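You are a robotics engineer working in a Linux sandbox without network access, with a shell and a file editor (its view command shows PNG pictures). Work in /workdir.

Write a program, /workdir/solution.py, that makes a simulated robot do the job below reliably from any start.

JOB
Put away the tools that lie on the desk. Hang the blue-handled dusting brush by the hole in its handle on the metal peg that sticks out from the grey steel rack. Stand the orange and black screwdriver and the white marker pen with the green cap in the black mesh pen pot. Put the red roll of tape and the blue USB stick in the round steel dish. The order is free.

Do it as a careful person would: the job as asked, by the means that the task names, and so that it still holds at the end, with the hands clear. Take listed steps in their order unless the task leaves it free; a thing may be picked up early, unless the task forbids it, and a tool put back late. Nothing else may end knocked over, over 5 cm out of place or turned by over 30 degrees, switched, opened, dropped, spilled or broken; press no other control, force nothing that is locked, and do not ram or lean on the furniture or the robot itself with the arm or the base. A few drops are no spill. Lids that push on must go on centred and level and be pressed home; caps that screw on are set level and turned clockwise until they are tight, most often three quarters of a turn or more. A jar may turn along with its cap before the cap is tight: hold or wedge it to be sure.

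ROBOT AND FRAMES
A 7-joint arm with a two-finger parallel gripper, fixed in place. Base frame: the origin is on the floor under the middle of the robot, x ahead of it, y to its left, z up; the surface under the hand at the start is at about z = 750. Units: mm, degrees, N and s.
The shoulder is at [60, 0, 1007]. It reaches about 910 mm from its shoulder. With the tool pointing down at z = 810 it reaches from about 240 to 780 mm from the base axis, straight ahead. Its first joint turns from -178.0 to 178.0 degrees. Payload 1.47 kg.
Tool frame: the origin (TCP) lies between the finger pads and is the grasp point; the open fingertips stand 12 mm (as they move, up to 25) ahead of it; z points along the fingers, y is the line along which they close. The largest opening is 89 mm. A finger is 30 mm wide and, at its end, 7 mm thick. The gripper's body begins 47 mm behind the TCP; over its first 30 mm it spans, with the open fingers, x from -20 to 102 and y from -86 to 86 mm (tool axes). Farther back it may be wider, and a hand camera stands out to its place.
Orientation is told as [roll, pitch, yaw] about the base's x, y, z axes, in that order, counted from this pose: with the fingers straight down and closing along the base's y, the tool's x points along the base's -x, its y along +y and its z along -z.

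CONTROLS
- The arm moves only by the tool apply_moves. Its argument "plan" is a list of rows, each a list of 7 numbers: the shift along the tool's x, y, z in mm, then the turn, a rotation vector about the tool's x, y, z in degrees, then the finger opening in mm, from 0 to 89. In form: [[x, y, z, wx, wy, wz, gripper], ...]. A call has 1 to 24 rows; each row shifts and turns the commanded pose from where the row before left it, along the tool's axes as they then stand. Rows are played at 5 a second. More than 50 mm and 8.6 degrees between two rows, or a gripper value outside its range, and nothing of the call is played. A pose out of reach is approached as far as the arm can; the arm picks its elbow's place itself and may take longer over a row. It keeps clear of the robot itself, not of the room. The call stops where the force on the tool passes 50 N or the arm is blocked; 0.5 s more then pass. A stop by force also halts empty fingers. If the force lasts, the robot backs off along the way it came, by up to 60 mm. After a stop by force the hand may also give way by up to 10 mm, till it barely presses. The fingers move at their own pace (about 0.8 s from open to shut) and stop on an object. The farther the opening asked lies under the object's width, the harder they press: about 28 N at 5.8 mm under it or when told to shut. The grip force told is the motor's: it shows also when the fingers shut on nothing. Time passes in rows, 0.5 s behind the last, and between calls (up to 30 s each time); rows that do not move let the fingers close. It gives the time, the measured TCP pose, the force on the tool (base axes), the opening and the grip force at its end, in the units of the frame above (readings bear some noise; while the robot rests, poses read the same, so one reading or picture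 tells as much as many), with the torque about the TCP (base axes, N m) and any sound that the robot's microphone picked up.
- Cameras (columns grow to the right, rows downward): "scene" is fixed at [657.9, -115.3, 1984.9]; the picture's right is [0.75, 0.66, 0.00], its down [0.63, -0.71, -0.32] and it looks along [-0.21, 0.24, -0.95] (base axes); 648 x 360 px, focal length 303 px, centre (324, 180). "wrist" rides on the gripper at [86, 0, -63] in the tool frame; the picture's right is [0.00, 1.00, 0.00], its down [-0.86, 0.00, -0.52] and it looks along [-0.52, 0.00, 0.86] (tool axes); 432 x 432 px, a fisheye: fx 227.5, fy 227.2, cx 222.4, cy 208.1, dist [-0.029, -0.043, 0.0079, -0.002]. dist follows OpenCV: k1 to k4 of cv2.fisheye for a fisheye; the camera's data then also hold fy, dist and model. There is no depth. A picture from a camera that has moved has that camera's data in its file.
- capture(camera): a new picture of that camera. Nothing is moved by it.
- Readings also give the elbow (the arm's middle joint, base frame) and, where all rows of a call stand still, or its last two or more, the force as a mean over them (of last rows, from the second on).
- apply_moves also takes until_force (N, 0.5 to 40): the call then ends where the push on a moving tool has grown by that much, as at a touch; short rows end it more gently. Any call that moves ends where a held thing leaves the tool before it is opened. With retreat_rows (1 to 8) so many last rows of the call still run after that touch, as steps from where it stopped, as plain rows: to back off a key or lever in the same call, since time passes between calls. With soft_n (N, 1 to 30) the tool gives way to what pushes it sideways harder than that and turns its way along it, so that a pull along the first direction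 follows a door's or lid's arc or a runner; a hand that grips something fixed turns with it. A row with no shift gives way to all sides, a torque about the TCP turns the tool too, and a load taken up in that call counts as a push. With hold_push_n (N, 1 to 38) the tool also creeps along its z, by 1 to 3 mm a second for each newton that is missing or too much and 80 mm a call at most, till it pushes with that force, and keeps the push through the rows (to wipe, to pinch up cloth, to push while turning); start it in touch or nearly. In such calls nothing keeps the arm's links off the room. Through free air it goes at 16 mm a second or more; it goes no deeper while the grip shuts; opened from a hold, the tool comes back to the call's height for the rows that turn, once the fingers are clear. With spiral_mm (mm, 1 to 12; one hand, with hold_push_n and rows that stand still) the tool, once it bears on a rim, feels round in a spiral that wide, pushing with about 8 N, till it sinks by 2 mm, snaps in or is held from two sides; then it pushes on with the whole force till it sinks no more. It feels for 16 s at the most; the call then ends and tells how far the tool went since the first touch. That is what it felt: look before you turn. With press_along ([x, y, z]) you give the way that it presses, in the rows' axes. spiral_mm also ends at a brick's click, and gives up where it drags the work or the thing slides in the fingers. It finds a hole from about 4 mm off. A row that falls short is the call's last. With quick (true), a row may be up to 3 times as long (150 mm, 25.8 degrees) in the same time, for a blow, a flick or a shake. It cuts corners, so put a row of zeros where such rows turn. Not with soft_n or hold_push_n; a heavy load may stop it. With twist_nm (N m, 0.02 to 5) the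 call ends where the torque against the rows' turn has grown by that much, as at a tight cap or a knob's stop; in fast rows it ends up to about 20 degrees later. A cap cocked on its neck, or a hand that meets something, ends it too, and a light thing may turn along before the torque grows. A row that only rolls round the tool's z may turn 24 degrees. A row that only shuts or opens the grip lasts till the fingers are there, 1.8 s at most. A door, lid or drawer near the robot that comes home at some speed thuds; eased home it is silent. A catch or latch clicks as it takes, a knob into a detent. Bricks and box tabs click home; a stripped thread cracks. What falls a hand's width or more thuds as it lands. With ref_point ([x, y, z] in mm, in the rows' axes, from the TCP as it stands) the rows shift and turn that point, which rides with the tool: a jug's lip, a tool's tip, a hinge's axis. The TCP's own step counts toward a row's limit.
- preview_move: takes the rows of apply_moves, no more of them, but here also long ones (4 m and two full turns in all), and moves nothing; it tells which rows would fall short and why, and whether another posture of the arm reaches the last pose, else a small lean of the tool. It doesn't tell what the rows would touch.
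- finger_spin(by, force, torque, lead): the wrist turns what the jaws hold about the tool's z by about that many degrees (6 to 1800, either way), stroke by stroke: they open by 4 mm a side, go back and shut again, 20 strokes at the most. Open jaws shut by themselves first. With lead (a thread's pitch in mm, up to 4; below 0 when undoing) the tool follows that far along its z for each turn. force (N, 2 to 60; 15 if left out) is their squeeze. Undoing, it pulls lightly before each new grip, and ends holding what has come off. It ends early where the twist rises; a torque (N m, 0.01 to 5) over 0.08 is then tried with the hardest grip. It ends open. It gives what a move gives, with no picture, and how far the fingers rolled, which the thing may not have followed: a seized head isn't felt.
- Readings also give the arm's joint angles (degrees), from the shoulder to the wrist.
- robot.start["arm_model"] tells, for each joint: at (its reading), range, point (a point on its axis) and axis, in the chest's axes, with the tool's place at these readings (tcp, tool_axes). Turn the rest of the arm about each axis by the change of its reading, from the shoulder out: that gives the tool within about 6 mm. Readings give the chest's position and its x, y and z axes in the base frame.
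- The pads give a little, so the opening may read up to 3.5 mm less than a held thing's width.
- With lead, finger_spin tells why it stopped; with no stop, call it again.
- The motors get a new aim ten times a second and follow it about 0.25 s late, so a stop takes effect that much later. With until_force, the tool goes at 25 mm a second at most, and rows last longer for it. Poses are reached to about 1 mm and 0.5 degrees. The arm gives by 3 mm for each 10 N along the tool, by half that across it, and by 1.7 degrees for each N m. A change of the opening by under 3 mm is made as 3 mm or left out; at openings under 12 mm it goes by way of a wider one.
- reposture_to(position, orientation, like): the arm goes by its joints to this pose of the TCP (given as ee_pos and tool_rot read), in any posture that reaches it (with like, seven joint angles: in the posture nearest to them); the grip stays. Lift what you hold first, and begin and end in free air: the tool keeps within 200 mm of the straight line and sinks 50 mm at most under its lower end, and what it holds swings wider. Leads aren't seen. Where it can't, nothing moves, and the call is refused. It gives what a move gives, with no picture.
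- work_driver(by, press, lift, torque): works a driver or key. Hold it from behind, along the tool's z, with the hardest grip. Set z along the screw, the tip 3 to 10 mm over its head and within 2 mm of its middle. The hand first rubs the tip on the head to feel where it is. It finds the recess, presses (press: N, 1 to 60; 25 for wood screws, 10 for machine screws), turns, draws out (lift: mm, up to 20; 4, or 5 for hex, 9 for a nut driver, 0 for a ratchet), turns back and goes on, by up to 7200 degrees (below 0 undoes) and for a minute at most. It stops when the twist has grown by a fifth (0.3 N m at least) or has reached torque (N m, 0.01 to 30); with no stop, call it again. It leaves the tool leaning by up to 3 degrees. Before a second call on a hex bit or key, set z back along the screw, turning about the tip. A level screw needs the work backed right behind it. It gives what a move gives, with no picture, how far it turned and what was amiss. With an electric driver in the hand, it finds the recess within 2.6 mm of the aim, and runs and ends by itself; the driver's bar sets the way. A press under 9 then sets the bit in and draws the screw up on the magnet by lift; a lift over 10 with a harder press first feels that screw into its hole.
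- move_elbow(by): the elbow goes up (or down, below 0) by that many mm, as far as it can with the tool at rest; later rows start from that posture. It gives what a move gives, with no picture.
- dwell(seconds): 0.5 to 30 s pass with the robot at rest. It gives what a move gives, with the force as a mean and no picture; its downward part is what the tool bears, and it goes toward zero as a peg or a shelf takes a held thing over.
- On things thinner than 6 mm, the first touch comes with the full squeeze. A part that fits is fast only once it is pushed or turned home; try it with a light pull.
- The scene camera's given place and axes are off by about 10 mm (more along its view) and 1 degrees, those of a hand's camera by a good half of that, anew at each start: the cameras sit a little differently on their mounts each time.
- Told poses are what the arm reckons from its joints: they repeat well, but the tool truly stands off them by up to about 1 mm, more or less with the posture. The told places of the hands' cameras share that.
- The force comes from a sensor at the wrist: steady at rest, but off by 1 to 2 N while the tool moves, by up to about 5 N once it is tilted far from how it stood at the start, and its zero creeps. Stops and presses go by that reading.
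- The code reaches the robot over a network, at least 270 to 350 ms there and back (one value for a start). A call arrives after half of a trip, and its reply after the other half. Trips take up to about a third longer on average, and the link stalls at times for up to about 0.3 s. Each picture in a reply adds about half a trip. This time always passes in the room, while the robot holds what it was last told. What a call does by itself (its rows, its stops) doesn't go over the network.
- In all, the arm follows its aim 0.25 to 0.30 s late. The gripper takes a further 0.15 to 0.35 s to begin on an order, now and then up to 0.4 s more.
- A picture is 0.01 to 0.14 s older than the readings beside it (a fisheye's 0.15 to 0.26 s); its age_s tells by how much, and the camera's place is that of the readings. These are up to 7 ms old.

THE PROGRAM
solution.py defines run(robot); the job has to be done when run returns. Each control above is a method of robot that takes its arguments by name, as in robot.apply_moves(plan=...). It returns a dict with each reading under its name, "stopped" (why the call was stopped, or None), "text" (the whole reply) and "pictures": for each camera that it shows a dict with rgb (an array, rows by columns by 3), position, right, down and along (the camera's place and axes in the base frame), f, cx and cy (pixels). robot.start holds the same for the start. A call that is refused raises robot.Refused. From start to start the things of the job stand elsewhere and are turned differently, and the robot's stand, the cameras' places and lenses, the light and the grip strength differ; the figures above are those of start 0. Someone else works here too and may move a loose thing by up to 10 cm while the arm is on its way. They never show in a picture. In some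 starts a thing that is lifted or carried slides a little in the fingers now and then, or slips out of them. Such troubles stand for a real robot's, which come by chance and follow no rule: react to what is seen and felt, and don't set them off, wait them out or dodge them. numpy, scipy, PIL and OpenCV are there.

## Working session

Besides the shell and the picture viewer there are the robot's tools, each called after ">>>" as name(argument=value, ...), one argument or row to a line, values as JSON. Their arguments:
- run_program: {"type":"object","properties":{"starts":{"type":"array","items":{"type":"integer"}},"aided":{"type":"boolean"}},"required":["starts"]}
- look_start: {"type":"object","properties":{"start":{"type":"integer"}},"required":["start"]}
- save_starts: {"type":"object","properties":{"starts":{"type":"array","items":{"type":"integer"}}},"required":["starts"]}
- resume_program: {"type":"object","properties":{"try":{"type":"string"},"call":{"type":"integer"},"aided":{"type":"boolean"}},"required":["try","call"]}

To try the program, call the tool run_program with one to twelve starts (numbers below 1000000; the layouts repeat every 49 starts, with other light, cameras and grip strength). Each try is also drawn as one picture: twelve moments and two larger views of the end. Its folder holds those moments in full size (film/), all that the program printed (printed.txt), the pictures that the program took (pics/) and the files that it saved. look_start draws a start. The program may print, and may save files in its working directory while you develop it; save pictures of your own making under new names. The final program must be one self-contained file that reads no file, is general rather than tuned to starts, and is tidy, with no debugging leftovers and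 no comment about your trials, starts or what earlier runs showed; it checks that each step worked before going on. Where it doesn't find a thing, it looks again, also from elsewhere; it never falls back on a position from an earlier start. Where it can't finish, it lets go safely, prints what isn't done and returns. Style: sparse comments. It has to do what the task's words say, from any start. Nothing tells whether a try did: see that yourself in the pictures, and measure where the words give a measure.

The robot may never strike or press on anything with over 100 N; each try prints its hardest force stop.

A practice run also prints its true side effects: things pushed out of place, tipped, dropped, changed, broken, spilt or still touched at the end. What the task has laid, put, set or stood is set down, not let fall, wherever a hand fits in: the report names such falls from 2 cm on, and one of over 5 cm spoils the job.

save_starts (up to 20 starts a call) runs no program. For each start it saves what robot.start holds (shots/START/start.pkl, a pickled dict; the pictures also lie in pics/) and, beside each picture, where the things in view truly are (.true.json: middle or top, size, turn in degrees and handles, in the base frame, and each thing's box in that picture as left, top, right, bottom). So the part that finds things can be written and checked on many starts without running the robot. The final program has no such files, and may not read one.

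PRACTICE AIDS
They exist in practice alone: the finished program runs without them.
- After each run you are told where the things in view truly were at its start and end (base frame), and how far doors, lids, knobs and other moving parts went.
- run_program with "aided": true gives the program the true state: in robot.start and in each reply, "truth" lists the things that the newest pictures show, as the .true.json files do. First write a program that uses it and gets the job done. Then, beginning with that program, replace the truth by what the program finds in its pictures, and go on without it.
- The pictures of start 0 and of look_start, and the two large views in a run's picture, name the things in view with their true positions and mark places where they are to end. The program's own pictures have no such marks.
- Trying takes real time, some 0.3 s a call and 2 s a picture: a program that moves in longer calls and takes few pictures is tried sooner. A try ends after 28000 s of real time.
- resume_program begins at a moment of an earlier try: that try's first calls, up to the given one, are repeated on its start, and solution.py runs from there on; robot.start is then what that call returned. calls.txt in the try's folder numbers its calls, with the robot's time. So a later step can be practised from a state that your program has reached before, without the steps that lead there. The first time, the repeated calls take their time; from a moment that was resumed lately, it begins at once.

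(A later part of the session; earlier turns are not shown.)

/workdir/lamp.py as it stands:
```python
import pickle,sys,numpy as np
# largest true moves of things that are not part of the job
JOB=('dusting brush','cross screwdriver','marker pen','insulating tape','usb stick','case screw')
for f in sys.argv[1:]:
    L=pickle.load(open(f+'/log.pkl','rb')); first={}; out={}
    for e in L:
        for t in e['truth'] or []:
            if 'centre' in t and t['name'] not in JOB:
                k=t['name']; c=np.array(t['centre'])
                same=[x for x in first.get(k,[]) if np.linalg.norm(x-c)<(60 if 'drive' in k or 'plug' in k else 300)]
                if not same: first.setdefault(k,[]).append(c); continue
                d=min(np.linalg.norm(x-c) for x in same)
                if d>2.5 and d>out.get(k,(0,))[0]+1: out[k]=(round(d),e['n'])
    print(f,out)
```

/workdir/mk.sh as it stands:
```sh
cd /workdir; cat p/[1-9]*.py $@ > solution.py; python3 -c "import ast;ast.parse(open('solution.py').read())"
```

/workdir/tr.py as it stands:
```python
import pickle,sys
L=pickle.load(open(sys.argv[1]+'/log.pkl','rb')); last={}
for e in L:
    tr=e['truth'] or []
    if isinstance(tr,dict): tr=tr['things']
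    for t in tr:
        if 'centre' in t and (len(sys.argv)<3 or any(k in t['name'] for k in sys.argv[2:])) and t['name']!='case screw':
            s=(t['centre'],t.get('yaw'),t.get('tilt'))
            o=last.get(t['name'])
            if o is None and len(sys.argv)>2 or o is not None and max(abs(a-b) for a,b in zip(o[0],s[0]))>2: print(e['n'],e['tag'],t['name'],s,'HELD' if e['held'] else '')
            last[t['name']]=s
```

```bash
cd /workdir; for d in runs/036_start*; do echo == $d; grep "!!\|unwound\|hangs False\|SHIFT" $d/notes.txt | cut -c1-200; grep -c bend $d/notes.txt; grep "inspect pen" $d/notes.txt | tail -1; done; python3 lamp.py runs/036_start*; python3 tr.py runs/036_start65 "pen pot" "cross screwdriver"; tail -5 solution.py
```

```text
== runs/036_start53
[196] !! FAILED in check_on stopped in row 6: the held thing left the tool; the commanded pose is now the measured one [ 479.4 -407.7  925.8] [-36.  28. -15.  86.  17.  72.  13.]
21
[275] inspect pen pot left [] specks  {'marker': [16.0, 19.0, 128.0], 'screwdriver': [-38.0, -44.0, 185.0]}
== runs/036_start65
24
[232] inspect pen pot left [] specks  {'marker': [8.0, 32.0, 124.0], 'screwdriver': [44.0, -32.0, 187.0]}
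== runs/036_start79
[48] !! FAILED in take the USB stick is not between the fingers [517.5 375.6 780.3] [ 32.  35.   5. 102.  13.  40. -82.]
[95] SHIFT brush -80 lean [  0. -20.] yaw 0 open 51 bite 6.5 stretch 342 twist 17
23
[274] inspect pen pot left [] specks  {'marker': [22.0, -25.0, 124.0], 'screwdriver': [-38.0, 46.0, 185.0]}
== runs/036_start85
22
[233] inspect pen pot left [] specks  {'marker': [19.0, -14.0, 129.0], 'screwdriver': [-47.0, 32.0, 186.0]}
runs/036_start53 {}
runs/036_start65 {'pen pot': (77, 18)}
runs/036_start79 {}
runs/036_start85 {}
0 start cross screwdriver ([679.0, -107.0, 765.0], 147.0, 0) 
0 start pen pot ([653.0, 152.0, 799.0], -124.0, 0) 
18 hover_over pen pot ([629.0, 79.0, 799.0], -128.0, 0) 
199 check_on cross screwdriver ([518.0, 147.0, 955.0], -162.0, 30) HELD
203 aim_at_pot cross screwdriver ([621.0, 42.0, 972.0], 106.0, 64) HELD
211 check_on cross screwdriver ([645.0, 69.0, 842.0], 142.0, 103) 
    try: _run(TAP)
    except Exception: print(traceback.format_exc()[-700:])
    pickle.dump(TAP.log, open('log.pkl', 'wb')); open('notes.txt', 'w').write('\n'.join(NOTES) + '\ncpu %.0f\n' % (time.process_time() - t))
    for n in NOTES:
        if '!!' in n and 0: print(n)
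```

```bash
cd /workdir && ./mk.sh && tail -45 solution.py && grep -n "open(\|pickle\|truth" solution.py; md5sum solution.py
```

```text
        self.empty_hand()
        self.untangle()
        views = self.survey()
        for home in (DISH, POT):
            self.things.update({home: thing for thing in [self.search(views, home)] if thing})
        if kind not in self.things:
            self.attempt(self.inspect, HOMES[kind])
        self.take_stock(views, self.left)

    def attempt(self, step, *arguments):
        try:
            step(*arguments)
            return True
        except self.troubles as trouble:
            print("Trouble:", trouble)
            return False

    def work(self):
        tries = dict.fromkeys(HOMES, 0)

        def open_tools():
            return [kind for kind in self.left if tries[kind] < MAX_TRIES]

        def setbacks(kind):
            """A tool that keeps failing for another reason than slipping waits for the others to make room."""
            return (tries[kind] - [grasp.kind for grasp in self.slips].count(kind)) // 2

        while open_tools():
            while open_tools():
                kind = min(open_tools(), key=setbacks)
                tries[kind] += 1
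                if not self.attempt(self.put_away, kind):
                    self.attempt(self.recover, kind)
            for home in (POT, None, DISH):
                self.attempt(self.inspect, home)


def run(robot):
    job = Job(robot)
    if job.attempt(job.begin):
        job.work()
    if job.held:
        job.attempt(job.empty_hand)
    if job.left:
        print("Not put away:", ", ".join(kind.name for kind in job.left))
29e571e35ecce59579c848726c2e653a  solution.py
```

>>> run_program(
  starts=[40,41,42,43,44,45,46,47,48],
)

```text
start 40: the program ran to its end; ended at 504 s after 259 calls; force stops 0; side effects: none; picture: runs/037_start40/film.png
truly, at the start (base frame, mm): dusting brush middle [588.0, 169.0, 758.0], turned -40.0 degrees; rack peg top [438.0, 481.0, 1124.0], turned -45.0 degrees; cross screwdriver middle [574.0, 84.0, 765.0], turned 137.0 degrees; pen pot middle [712.0, 190.0, 799.0], turned -120.0 degrees; marker pen middle [770.0, 29.0, 759.0], turned 55.0 degrees; insulating tape middle [839.0, -106.0, 759.0], turned 168.0 degrees; steel parts dish middle [640.0, 407.0, 771.0], turned -45.0 degrees; usb stick middle [534.0, 316.0, 754.0], turned -144.0 degrees
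truly, at the end (base frame, mm): dusting brush middle [409.0, 452.0, 1021.0], turned -136.0 degrees; rack peg top [438.0, 481.0, 1124.0], turned -45.0 degrees; cross screwdriver middle [703.0, 204.0, 846.0], turned -88.0 degrees; pen pot middle [712.0, 190.0, 799.0], turned -119.0 degrees; marker pen middle [716.0, 182.0, 818.0], turned 133.0 degrees; insulating tape middle [631.0, 383.0, 773.0], turned -133.0 degrees; steel parts dish middle [640.0, 407.0, 771.0], turned -45.0 degrees; usb stick middle [628.0, 442.0, 768.0], turned -165.0 degrees; case screw middle [634.0, 425.0, 768.0], turned -24.0 degrees; paper ball middle [654.0, 531.0, 768.0]; patch lead middle [773.0, 291.0, 753.0]; left patch plug middle [819.0, 338.0, 757.0], turned -45.0 degrees; microfibre cloth middle [874.0, 440.0, 751.0], its own corners [[766.0, 436.0, 751.0], [875.0, 336.0, 751.0], [977.0, 442.0, 751.0], [868.0, 542.0, 751.0]], 100% lying open; desk lamp middle [789.0, 577.0, 978.0], turned -25.0 degrees; right patch plug middle [889.0, 268.0, 757.0], turned -45.0 degrees; desk lamp switch middle [861.0, 623.0, 772.0], slid to -0.0 (shut 0.0, open 2.0)
truly, parts that move: desk lamp switch slides from 0 (shut) to 2 (open) mm: -0 at the start, -0 to -0 on the way, -0 at the end; label print button slides from 0 (shut) to 2 (open) mm: -0 at the start, -0 to -0 on the way, -0 at the end; cable test button slides from 0 (shut) to 2 (open) mm: -0 at the start, -0 to -0 on the way, -0 at the end; dock clone button slides from 0 (shut) to 2 (open) mm: -0 at the start, -0 to -0 on the way, -0 at the end; dock test button slides from 0 (shut) to 2 (open) mm: -0 at the start, -0 to -0 on the way, -0 at the end; cable tester power switch slides from 0 (shut) to 12 (open) mm: 0 at the start, 0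 to 0 on the way, 0 at the end
Trouble: the marker is not between the fingers

start 41: the program ran to its end; ended at 515 s after 260 calls; force stops 0; side effects: none; picture: runs/037_start41/film.png
truly, at the start (base frame, mm): dusting brush middle [410.0, 132.0, 758.0], turned 138.0 degrees; rack peg top [332.0, 445.0, 1124.0], turned -45.0 degrees; cross screwdriver middle [602.0, -100.0, 765.0], turned 141.0 degrees; pen pot middle [587.0, 99.0, 799.0], turned 85.0 degrees; marker pen middle [702.0, -125.0, 759.0], turned 137.0 degrees; insulating tape middle [791.0, -87.0, 759.0], turned 23.0 degrees; steel parts dish middle [534.0, 371.0, 771.0], turned -45.0 degrees; usb stick middle [462.0, 282.0, 754.0], turned -68.0 degrees
truly, at the end (base frame, mm): dusting brush middle [301.0, 417.0, 1022.0], turned -143.0 degrees; rack peg top [332.0, 445.0, 1124.0], turned -45.0 degrees; cross screwdriver middle [573.0, 34.0, 844.0], turned -80.0 degrees; pen pot middle [579.0, 20.0, 799.0], turned 83.0 degrees; marker pen middle [585.0, 9.0, 818.0], turned -69.0 degrees; insulating tape middle [516.0, 352.0, 773.0], turned 68.0 degrees; steel parts dish middle [534.0, 371.0, 771.0], turned -45.0 degrees; usb stick middle [527.0, 408.0, 768.0], turned 180.0 degrees; case screw middle [527.0, 391.0, 768.0], turned -25.0 degrees; paper ball middle [549.0, 495.0, 768.0]; patch lead middle [667.0, 256.0, 753.0]; left patch plug middle [713.0, 303.0, 757.0], turned -45.0 degrees; microfibre cloth middle [768.0, 404.0, 751.0], its own corners [[660.0, 400.0, 751.0], [769.0, 300.0, 751.0], [871.0, 406.0, 751.0], [763.0, 506.0, 751.0]], 100% lying open; desk lamp middle [683.0, 542.0, 978.0], turned -25.0 degrees; right patch plug middle [783.0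, 232.0, 757.0], turned -45.0 degrees; desk lamp switch middle [755.0, 587.0, 772.0], slid to -0.0 (shut 0.0, open 2.0)
truly, parts that move: desk lamp switch slides from 0 (shut) to 2 (open) mm: -0 at the start, -0 to -0 on the way, -0 at the end; dock clone button slides from 0 (shut) to 2 (open) mm: -0 at the start, -0 to -0 on the way, -0 at the end; dock test button slides from 0 (shut) to 2 (open) mm: -0 at the start, -0 to -0 on the way, -0 at the end; label print button slides from 0 (shut) to 2 (open) mm: -0 at the start, -0 to -0 on the way, -0 at the end; cable test button slides from 0 (shut) to 2 (open) mm: -0 at the start, -0 to -0 on the way, -0 at the end; cable tester power switch slides from 0 (shut) to 12 (open) mm: 0 at the start, 0 to 0 on the way, 0 at the end
Trouble: something is under the fingers at the marker

start 42: the program ran to its end; ended at 496 s after 256 calls; force stops 0; side effects: none; picture: runs/037_start42/film.png
truly, at the start (base frame, mm): dusting brush middle [417.0, 177.0, 758.0], turned -45.0 degrees; rack peg top [368.0, 481.0, 1124.0], turned -45.0 degrees; cross screwdriver middle [610.0, 22.0, 765.0], turned -14.0 degrees; pen pot middle [490.0, 251.0, 799.0], turned 24.0 degrees; marker pen middle [783.0, -75.0, 759.0], turned -151.0 degrees; insulating tape middle [721.0, 85.0, 759.0], turned -45.0 degrees; steel parts dish middle [569.0, 407.0, 771.0], turned -45.0 degrees; usb stick middle [527.0, 142.0, 754.0], turned 135.0 degrees; flat screwdriver middle [346.0, 672.0, 1295.0], turned -45.0 degrees
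truly, at the end (base frame, mm): dusting brush middle [337.0, 452.0, 1022.0], turned -140.0 degrees; rack peg top [368.0, 481.0, 1124.0], turned -45.0 degrees; cross screwdriver middle [474.0, 254.0, 845.0], turned -42.0 degrees; pen pot middle [490.0, 251.0, 799.0], turned 24.0 degrees; marker pen middle [494.0, 248.0, 815.0], turned -35.0 degrees; insulating tape middle [551.0, 385.0, 773.0], turned -8.0 degrees; steel parts dish middle [569.0, 407.0, 771.0], turned -45.0 degrees; usb stick middle [602.0, 422.0, 770.0], turned 107.0 degrees; paper ball middle [584.0, 531.0, 768.0]; patch lead middle [702.0, 291.0, 753.0]; left patch plug middle [748.0, 338.0, 757.0], turned -45.0 degrees; microfibre cloth middle [803.0, 440.0, 751.0], its own corners [[695.0, 436.0, 751.0], [804.0, 336.0, 751.0], [906.0, 442.0, 751.0], [798.0, 542.0, 751.0]], 100% lying open; desk lamp middle [718.0, 577.0, 978.0], turned -25.0 degrees; right patch plug middle [819.0, 268.0, 757.0], turned -45.0 degrees; desk lamp switch middle [791.0, 623.0, 772.0], slid to -0.0 (shut 0.0, open 2.0); hard drive middle [832.0, 147.0, 760.0], turned -43.0 degrees
truly, parts that move: desk lamp switch slides from 0 (shut) to 2 (open) mm: -0 at the start, -0 to -0 on the way, -0 at the end; cable tester power switch slides from 0 (shut) to 12 (open) mm: 0 at the start, 0 to 0 on the way, 0 at the end; cable test button slides from 0 (shut) to 2 (open) mm: -0 at the start, -0 to -0 on the way, -0 at the end; label print button slides from 0 (shut) to 2 (open) mm: -0 at the start, -0 to -0 on the way, -0 at the end; dock clone button slides from 0 (shut) to 2 (open) mm: -0 at the start, -0 to -0 on the way, -0 at the end; dock test button slides from 0 (shut) to 2 (open) mm: -0 at the start, -0 to -0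 on the way, -0 at the end
Trouble: the tape is not between the fingers

start 43: the program ran to its end; ended at 458 s after 237 calls; force stops 0; side effects: none; picture: runs/037_start43/film.png
truly, at the start (base frame, mm): dusting brush middle [339.0, 218.0, 758.0], turned -40.0 degrees; rack peg top [368.0, 481.0, 1124.0], turned -45.0 degrees; cross screwdriver middle [729.0, -114.0, 765.0], turned 39.0 degrees; pen pot middle [639.0, 197.0, 799.0], turned -111.0 degrees; marker pen middle [691.0, 41.0, 759.0], turned -84.0 degrees; insulating tape middle [527.0, 11.0, 759.0], turned -59.0 degrees; steel parts dish middle [569.0, 407.0, 771.0], turned -45.0 degrees; usb stick middle [459.0, 254.0, 754.0], turned -51.0 degrees
truly, at the end (base frame, mm): dusting brush middle [341.0, 455.0, 1021.0], turned -137.0 degrees; rack peg top [368.0, 481.0, 1124.0], turned -45.0 degrees; cross screwdriver middle [624.0, 204.0, 845.0], turned -56.0 degrees; pen pot middle [639.0, 197.0, 799.0], turned -111.0 degrees; marker pen middle [641.0, 191.0, 815.0], turned -49.0 degrees; insulating tape middle [551.0, 386.0, 773.0], turned 2.0 degrees; steel parts dish middle [569.0, 407.0, 771.0], turned -45.0 degrees; usb stick middle [570.0, 443.0, 768.0], turned 0.0 degrees; case screw middle [565.0, 386.0, 768.0], turned 55.0 degrees; case screw middle [562.0, 426.0, 768.0], turned -25.0 degrees; case screw middle [596.0, 408.0, 768.0], turned 170.0 degrees; paper ball middle [584.0, 531.0, 768.0]; patch lead middle [702.0, 291.0, 753.0]; left patch plug middle [748.0, 338.0, 757.0], turned -45.0 degrees; microfibre cloth middle [803.0, 440.0, 751.0], its own corners [[695.0, 436.0, 751.0], [804.0, 336.0, 751.0], [906.0, 442.0, 751.0], [798.0, 542.0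, 751.0]], 100% lying open; desk lamp middle [718.0, 577.0, 978.0], turned -25.0 degrees
truly, parts that move: desk lamp switch slides from 0 (shut) to 2 (open) mm: -0 at the start, -0 to -0 on the way, -0 at the end; cable test button slides from 0 (shut) to 2 (open) mm: -0 at the start, -0 to -0 on the way, -0 at the end; label print button slides from 0 (shut) to 2 (open) mm: -0 at the start, -0 to -0 on the way, -0 at the end; cable tester power switch slides from 0 (shut) to 12 (open) mm: 0 at the start, 0 to 0 on the way, 0 at the end

start 44: the program ran to its end; ended at 519 s after 267 calls; force stops 0; side effects: none; picture: runs/037_start44/film.png
truly, at the start (base frame, mm): dusting brush middle [449.0, 172.0, 758.0], turned 148.0 degrees; rack peg top [403.0, 516.0, 1124.0], turned -45.0 degrees; cross screwdriver middle [689.0, -32.0, 765.0], turned -24.0 degrees; pen pot middle [634.0, 150.0, 799.0], turned 33.0 degrees; marker pen middle [839.0, -26.0, 759.0], turned -52.0 degrees; insulating tape middle [772.0, 86.0, 759.0], turned 68.0 degrees; steel parts dish middle [605.0, 442.0, 771.0], turned -45.0 degrees; usb stick middle [508.0, 350.0, 754.0], turned 32.0 degrees
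truly, at the end (base frame, mm): dusting brush middle [375.0, 491.0, 1021.0], turned -143.0 degrees; rack peg top [403.0, 516.0, 1124.0], turned -45.0 degrees; cross screwdriver middle [628.0, 135.0, 845.0], turned 96.0 degrees; pen pot middle [633.0, 150.0, 799.0], turned 33.0 degrees; marker pen middle [638.0, 160.0, 817.0], turned -114.0 degrees; insulating tape middle [595.0, 421.0, 773.0], turned -80.0 degrees; steel parts dish middle [605.0, 442.0, 771.0], turned -45.0 degrees; usb stick middle [604.0, 480.0, 768.0], turned 0.0 degrees; paper ball middle [619.0, 566.0, 768.0]; patch lead middle [738.0, 326.0, 753.0]; left patch plug middle [783.0, 373.0, 757.0], turned -45.0 degrees; microfibre cloth middle [838.0, 475.0, 751.0], its own corners [[731.0, 471.0, 751.0], [839.0, 371.0, 751.0], [942.0, 477.0, 751.0], [833.0, 577.0, 751.0]], 100% lying open; desk lamp middle [753.0, 612.0, 978.0], turned -25.0 degrees; right patch plug middle [854.0, 303.0, 757.0], turned -45.0 degrees; desk lamp switch middle [826.0, 658.0, 772.0], slid to -0.0 (shut 0.0, open 2.0); hard drive middle [868.0, 182.0, 760.0], turned -43.0 degrees
truly, parts that move: desk lamp switch slides from 0 (shut) to 2 (open) mm: -0 at the start, -0 to -0 on the way, -0 at the end; cable test button slides from 0 (shut) to 2 (open) mm: -0 at the start, -0 to -0 on the way, -0 at the end; cable tester power switch slides from 0 (shut) to 12 (open) mm: 0 at the start, 0 to 0 on the way, 0 at the end; label print button slides from 0 (shut) to 2 (open) mm: -0 at the start, -0 to -0 on the way, -0 at the end
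Trouble: stopped in row 12: the held thing left the tool; the commanded pose is now the measured one

start 45: the program ran to its end; ended at 638 s after 338 calls; force stops 0; side effects: none; picture: runs/037_start45/film.png
truly, at the start (base frame, mm): dusting brush middle [391.0, 230.0, 758.0], turned 75.0 degrees; rack peg top [332.0, 516.0, 1124.0], turned -45.0 degrees; cross screwdriver middle [559.0, 21.0, 765.0], turned -45.0 degrees; pen pot middle [621.0, 178.0, 799.0], turned 117.0 degrees; marker pen middle [694.0, 52.0, 759.0], turned 125.0 degrees; insulating tape middle [764.0, -55.0, 759.0], turned 141.0 degrees; steel parts dish middle [534.0, 442.0, 771.0], turned -45.0 degrees; usb stick middle [550.0, 280.0, 754.0], turned -79.0 degrees
truly, at the end (base frame, mm): dusting brush middle [298.0, 485.0, 1022.0], turned -141.0 degrees; rack peg top [332.0, 516.0, 1124.0], turned -45.0 degrees; cross screwdriver middle [605.0, 184.0, 846.0], turned -61.0 degrees; pen pot middle [622.0, 178.0, 799.0], turned 118.0 degrees; marker pen middle [628.0, 166.0, 819.0], turned 135.0 degrees; insulating tape middle [516.0, 421.0, 773.0], turned -177.0 degrees; steel parts dish middle [534.0, 442.0, 771.0], turned -45.0 degrees; usb stick middle [545.0, 476.0, 770.0], turned 1.0 degrees; paper ball middle [548.0, 566.0, 768.0]; patch lead middle [667.0, 326.0, 753.0]; left patch plug middle [713.0, 374.0, 757.0], turned -45.0 degrees; microfibre cloth middle [768.0, 475.0, 751.0], its own corners [[660.0, 471.0, 751.0], [769.0, 371.0, 751.0], [871.0, 477.0, 751.0], [762.0, 577.0, 751.0]], 100% lying open; desk lamp middle [682.0, 613.0, 978.0], turned -25.0 degrees; right patch plug middle [783.0, 303.0, 757.0], turned -45.0 degrees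; desk lamp switch middle [755.0, 658.0, 772.0], slid to -0.0 (shut 0.0, open 2.0); hard drive middle [797.0, 182.0, 760.0], turned -43.0 degrees
truly, parts that move: label print button slides from 0 (shut) to 2 (open) mm: -0 at the start, -0 to -0 on the way, -0 at the end; desk lamp switch slides from 0 (shut) to 2 (open) mm: -0 at the start, -0 to -0 on the way, -0 at the end; dock clone button slides from 0 (shut) to 2 (open) mm: -0 at the start, -0 to -0 on the way, -0 at the end; dock test button slides from 0 (shut) to 2 (open) mm: -0 at the start, -0 to -0 on the way, -0 at the end; cable tester power switch slides from 0 (shut) to 12 (open) mm: 0 at the start, 0 to 0 on the way, 0 at the end; cable test button slides from 0 (shut) to 2 (open) mm: -0 at the start, -0 to -0 on the way, -0 at the end
Trouble: stopped in row 4: the held thing left the tool; the commanded pose is now the measured one
Trouble: the marker has slipped out
Trouble: stopped in row 6: the held thing left the tool; the commanded pose is now the measured one

start 46: the program ran to its end; ended at 676 s after 345 calls; force stops 0; side effects: none; picture: runs/037_start46/film.png
truly, at the start (base frame, mm): dusting brush middle [428.0, 159.0, 758.0], turned 37.0 degrees; rack peg top [332.0, 446.0, 1124.0], turned -45.0 degrees; cross screwdriver middle [541.0, -66.0, 765.0], turned 153.0 degrees; pen pot middle [551.0, 125.0, 799.0], turned -138.0 degrees; marker pen middle [784.0, -196.0, 759.0], turned -69.0 degrees; insulating tape middle [694.0, -38.0, 759.0], turned 87.0 degrees; steel parts dish middle [534.0, 371.0, 771.0], turned -45.0 degrees; usb stick middle [406.0, 251.0, 754.0], turned 43.0 degrees
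truly, at the end (base frame, mm): dusting brush middle [306.0, 419.0, 1021.0], turned -134.0 degrees; rack peg top [332.0, 446.0, 1124.0], turned -45.0 degrees; cross screwdriver middle [544.0, 110.0, 845.0], turned 90.0 degrees; pen pot middle [552.0, 125.0, 799.0], turned -138.0 degrees; marker pen middle [556.0, 139.0, 819.0], turned -104.0 degrees; insulating tape middle [516.0, 350.0, 773.0], turned 70.0 degrees; steel parts dish middle [534.0, 371.0, 771.0], turned -45.0 degrees; usb stick middle [532.0, 408.0, 768.0], turned 0.0 degrees; paper ball middle [548.0, 496.0, 768.0]; patch lead middle [667.0, 256.0, 753.0]; left patch plug middle [713.0, 303.0, 757.0], turned -45.0 degrees; microfibre cloth middle [768.0, 404.0, 751.0], its own corners [[660.0, 400.0, 751.0], [769.0, 301.0, 751.0], [871.0, 407.0, 751.0], [762.0, 506.0, 751.0]], 100% lying open; desk lamp middle [682.0, 542.0, 978.0], turned -25.0 degrees; right patch plug middle [783.0, 232.0, 757.0], turned -45.0 degrees; desk lamp switch middle [755.0, 587.0, 772.0], slid to -0.0 (shut 0.0, open 2.0); hard drive middle [797.0, 111.0, 760.0], turned -43.0 degrees
truly, parts that move: desk lamp switch slides from 0 (shut) to 2 (open) mm: -0 at the start, -0 to -0 on the way, -0 at the end; cable test button slides from 0 (shut) to 2 (open) mm: -0 at the start, -0 to -0 on the way, -0 at the end; label print button slides from 0 (shut) to 2 (open) mm: -0 at the start, -0 to -0 on the way, -0 at the end; cable tester power switch slides from 0 (shut) to 12 (open) mm: 0 at the start, 0 to 0 on the way, 0 at the end; dock clone button slides from 0 (shut) to 2 (open) mm: -0 at the start, -0 to -0 on the way, -0 at the end; dock test button slides from 0 (shut) to 2 (open) mm: -0 at the start, -0 to -0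 on the way, -0 at the end
Trouble: stopped in row 7: the held thing left the tool; the commanded pose is now the measured one
Trouble: the marker has slipped out
Trouble: the marker has slipped out

start 47: the program ran to its end; ended at 442 s after 234 calls; force stops 0; side effects: none; picture: runs/037_start47/film.png
truly, at the start (base frame, mm): dusting brush middle [324.0, 260.0, 758.0], turned -74.0 degrees; rack peg top [332.0, 516.0, 1124.0], turned -45.0 degrees; cross screwdriver middle [537.0, -9.0, 765.0], turned -49.0 degrees; pen pot middle [737.0, 36.0, 799.0], turned 42.0 degrees; marker pen middle [478.0, 115.0, 759.0], turned -135.0 degrees; insulating tape middle [616.0, 97.0, 759.0], turned 149.0 degrees; steel parts dish middle [534.0, 442.0, 771.0], turned -45.0 degrees; usb stick middle [430.0, 326.0, 754.0], turned 147.0 degrees
truly, at the end (base frame, mm): dusting brush middle [303.0, 488.0, 1021.0], turned -137.0 degrees; rack peg top [332.0, 516.0, 1124.0], turned -45.0 degrees; cross screwdriver middle [753.0, 36.0, 845.0], turned 155.0 degrees; pen pot middle [737.0, 36.0, 799.0], turned 42.0 degrees; marker pen middle [736.0, 25.0, 817.0], turned 146.0 degrees; insulating tape middle [519.0, 420.0, 773.0], turned -165.0 degrees; steel parts dish middle [534.0, 442.0, 771.0], turned -45.0 degrees; usb stick middle [535.0, 480.0, 768.0], turned 15.0 degrees; paper ball middle [548.0, 566.0, 768.0]; patch lead middle [667.0, 326.0, 753.0]; left patch plug middle [713.0, 374.0, 757.0], turned -45.0 degrees; microfibre cloth middle [768.0, 475.0, 751.0], its own corners [[660.0, 471.0, 751.0], [769.0, 371.0, 751.0], [871.0, 477.0, 751.0], [762.0, 577.0, 751.0]], 100% lying open; desk lamp middle [682.0, 613.0, 978.0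], turned -25.0 degrees; right patch plug middle [783.0, 303.0, 757.0], turned -45.0 degrees; desk lamp switch middle [755.0, 658.0, 772.0], slid to -0.0 (shut 0.0, open 2.0); hard drive middle [797.0, 182.0, 760.0], turned -43.0 degrees
truly, parts that move: desk lamp switch slides from 0 (shut) to 2 (open) mm: -0 at the start, -0 to -0 on the way, -0 at the end; cable tester power switch slides from 0 (shut) to 12 (open) mm: 0 at the start, 0 to 0 on the way, 0 at the end; cable test button slides from 0 (shut) to 2 (open) mm: -0 at the start, -0 to -0 on the way, -0 at the end; label print button slides from 0 (shut) to 2 (open) mm: -0 at the start, -0 to -0 on the way, -0 at the end

start 48: the program ran to its end; ended at 431 s after 234 calls; force stops 0; side effects: none; picture: runs/037_start48/film.png
truly, at the start (base frame, mm): dusting brush middle [327.0, 166.0, 758.0], turned -43.0 degrees; rack peg top [332.0, 446.0, 1124.0], turned -45.0 degrees; cross screwdriver middle [571.0, -22.0, 765.0], turned -47.0 degrees; pen pot middle [601.0, 135.0, 799.0], turned -45.0 degrees; marker pen middle [742.0, -121.0, 759.0], turned 157.0 degrees; insulating tape middle [686.0, 50.0, 759.0], turned -45.0 degrees; steel parts dish middle [534.0, 371.0, 771.0], turned -45.0 degrees; usb stick middle [510.0, 164.0, 754.0], turned 102.0 degrees
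truly, at the end (base frame, mm): dusting brush middle [300.0, 413.0, 1022.0], turned -135.0 degrees; rack peg top [332.0, 446.0, 1124.0], turned -45.0 degrees; cross screwdriver middle [606.0, 118.0, 846.0], turned 75.0 degrees; pen pot middle [601.0, 135.0, 799.0], turned -45.0 degrees; marker pen middle [604.0, 143.0, 817.0], turned 73.0 degrees; insulating tape middle [524.0, 347.0, 773.0], turned -61.0 degrees; steel parts dish middle [534.0, 371.0, 771.0], turned -45.0 degrees; usb stick middle [540.0, 406.0, 768.0], turned -179.0 degrees; case screw middle [529.0, 350.0, 768.0], turned 55.0 degrees; case screw middle [527.0, 393.0, 768.0], turned -25.0 degrees; case screw middle [561.0, 373.0, 768.0], turned 170.0 degrees; paper ball middle [548.0, 496.0, 768.0]; patch lead middle [667.0, 256.0, 753.0]; left patch plug middle [713.0, 303.0, 757.0], turned -45.0 degrees; microfibre cloth middle [768.0, 404.0, 751.0], its own corners [[660.0, 400.0, 751.0], [769.0, 301.0, 751.0], [871.0, 407.0, 751.0], [762.0, 506.0, 751.0]], 100% lying open; desk lamp middle [682.0, 542.0, 978.0], turned -25.0 degrees
truly, parts that move: cable tester power switch slides from 0 (shut) to 12 (open) mm: 0 at the start, 0 to 0 on the way, 0 at the end; cable test button slides from 0 (shut) to 2 (open) mm: -0 at the start, -0 to -0 on the way, -0 at the end; label print button slides from 0 (shut) to 2 (open) mm: -0 at the start, -0 to -0 on the way, -0 at the end; dock clone button slides from 0 (shut) to 2 (open) mm: -0 at the start, -0 to -0 on the way, -0 at the end
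```

```bash
cd /workdir; md5sum solution.py; wc -l solution.py; ls runs | tail -15; ls runs/037_start45
```

```text
29e571e35ecce59579c848726c2e653a  solution.py
1277 solution.py
035_start38
035_start39
036_start53
036_start65
036_start79
036_start85
037_start40
037_start41
037_start42
037_start43
037_start44
037_start45
037_start46
037_start47
037_start48
calls.txt
film
film.png
pics
printed.txt
solution.py
```

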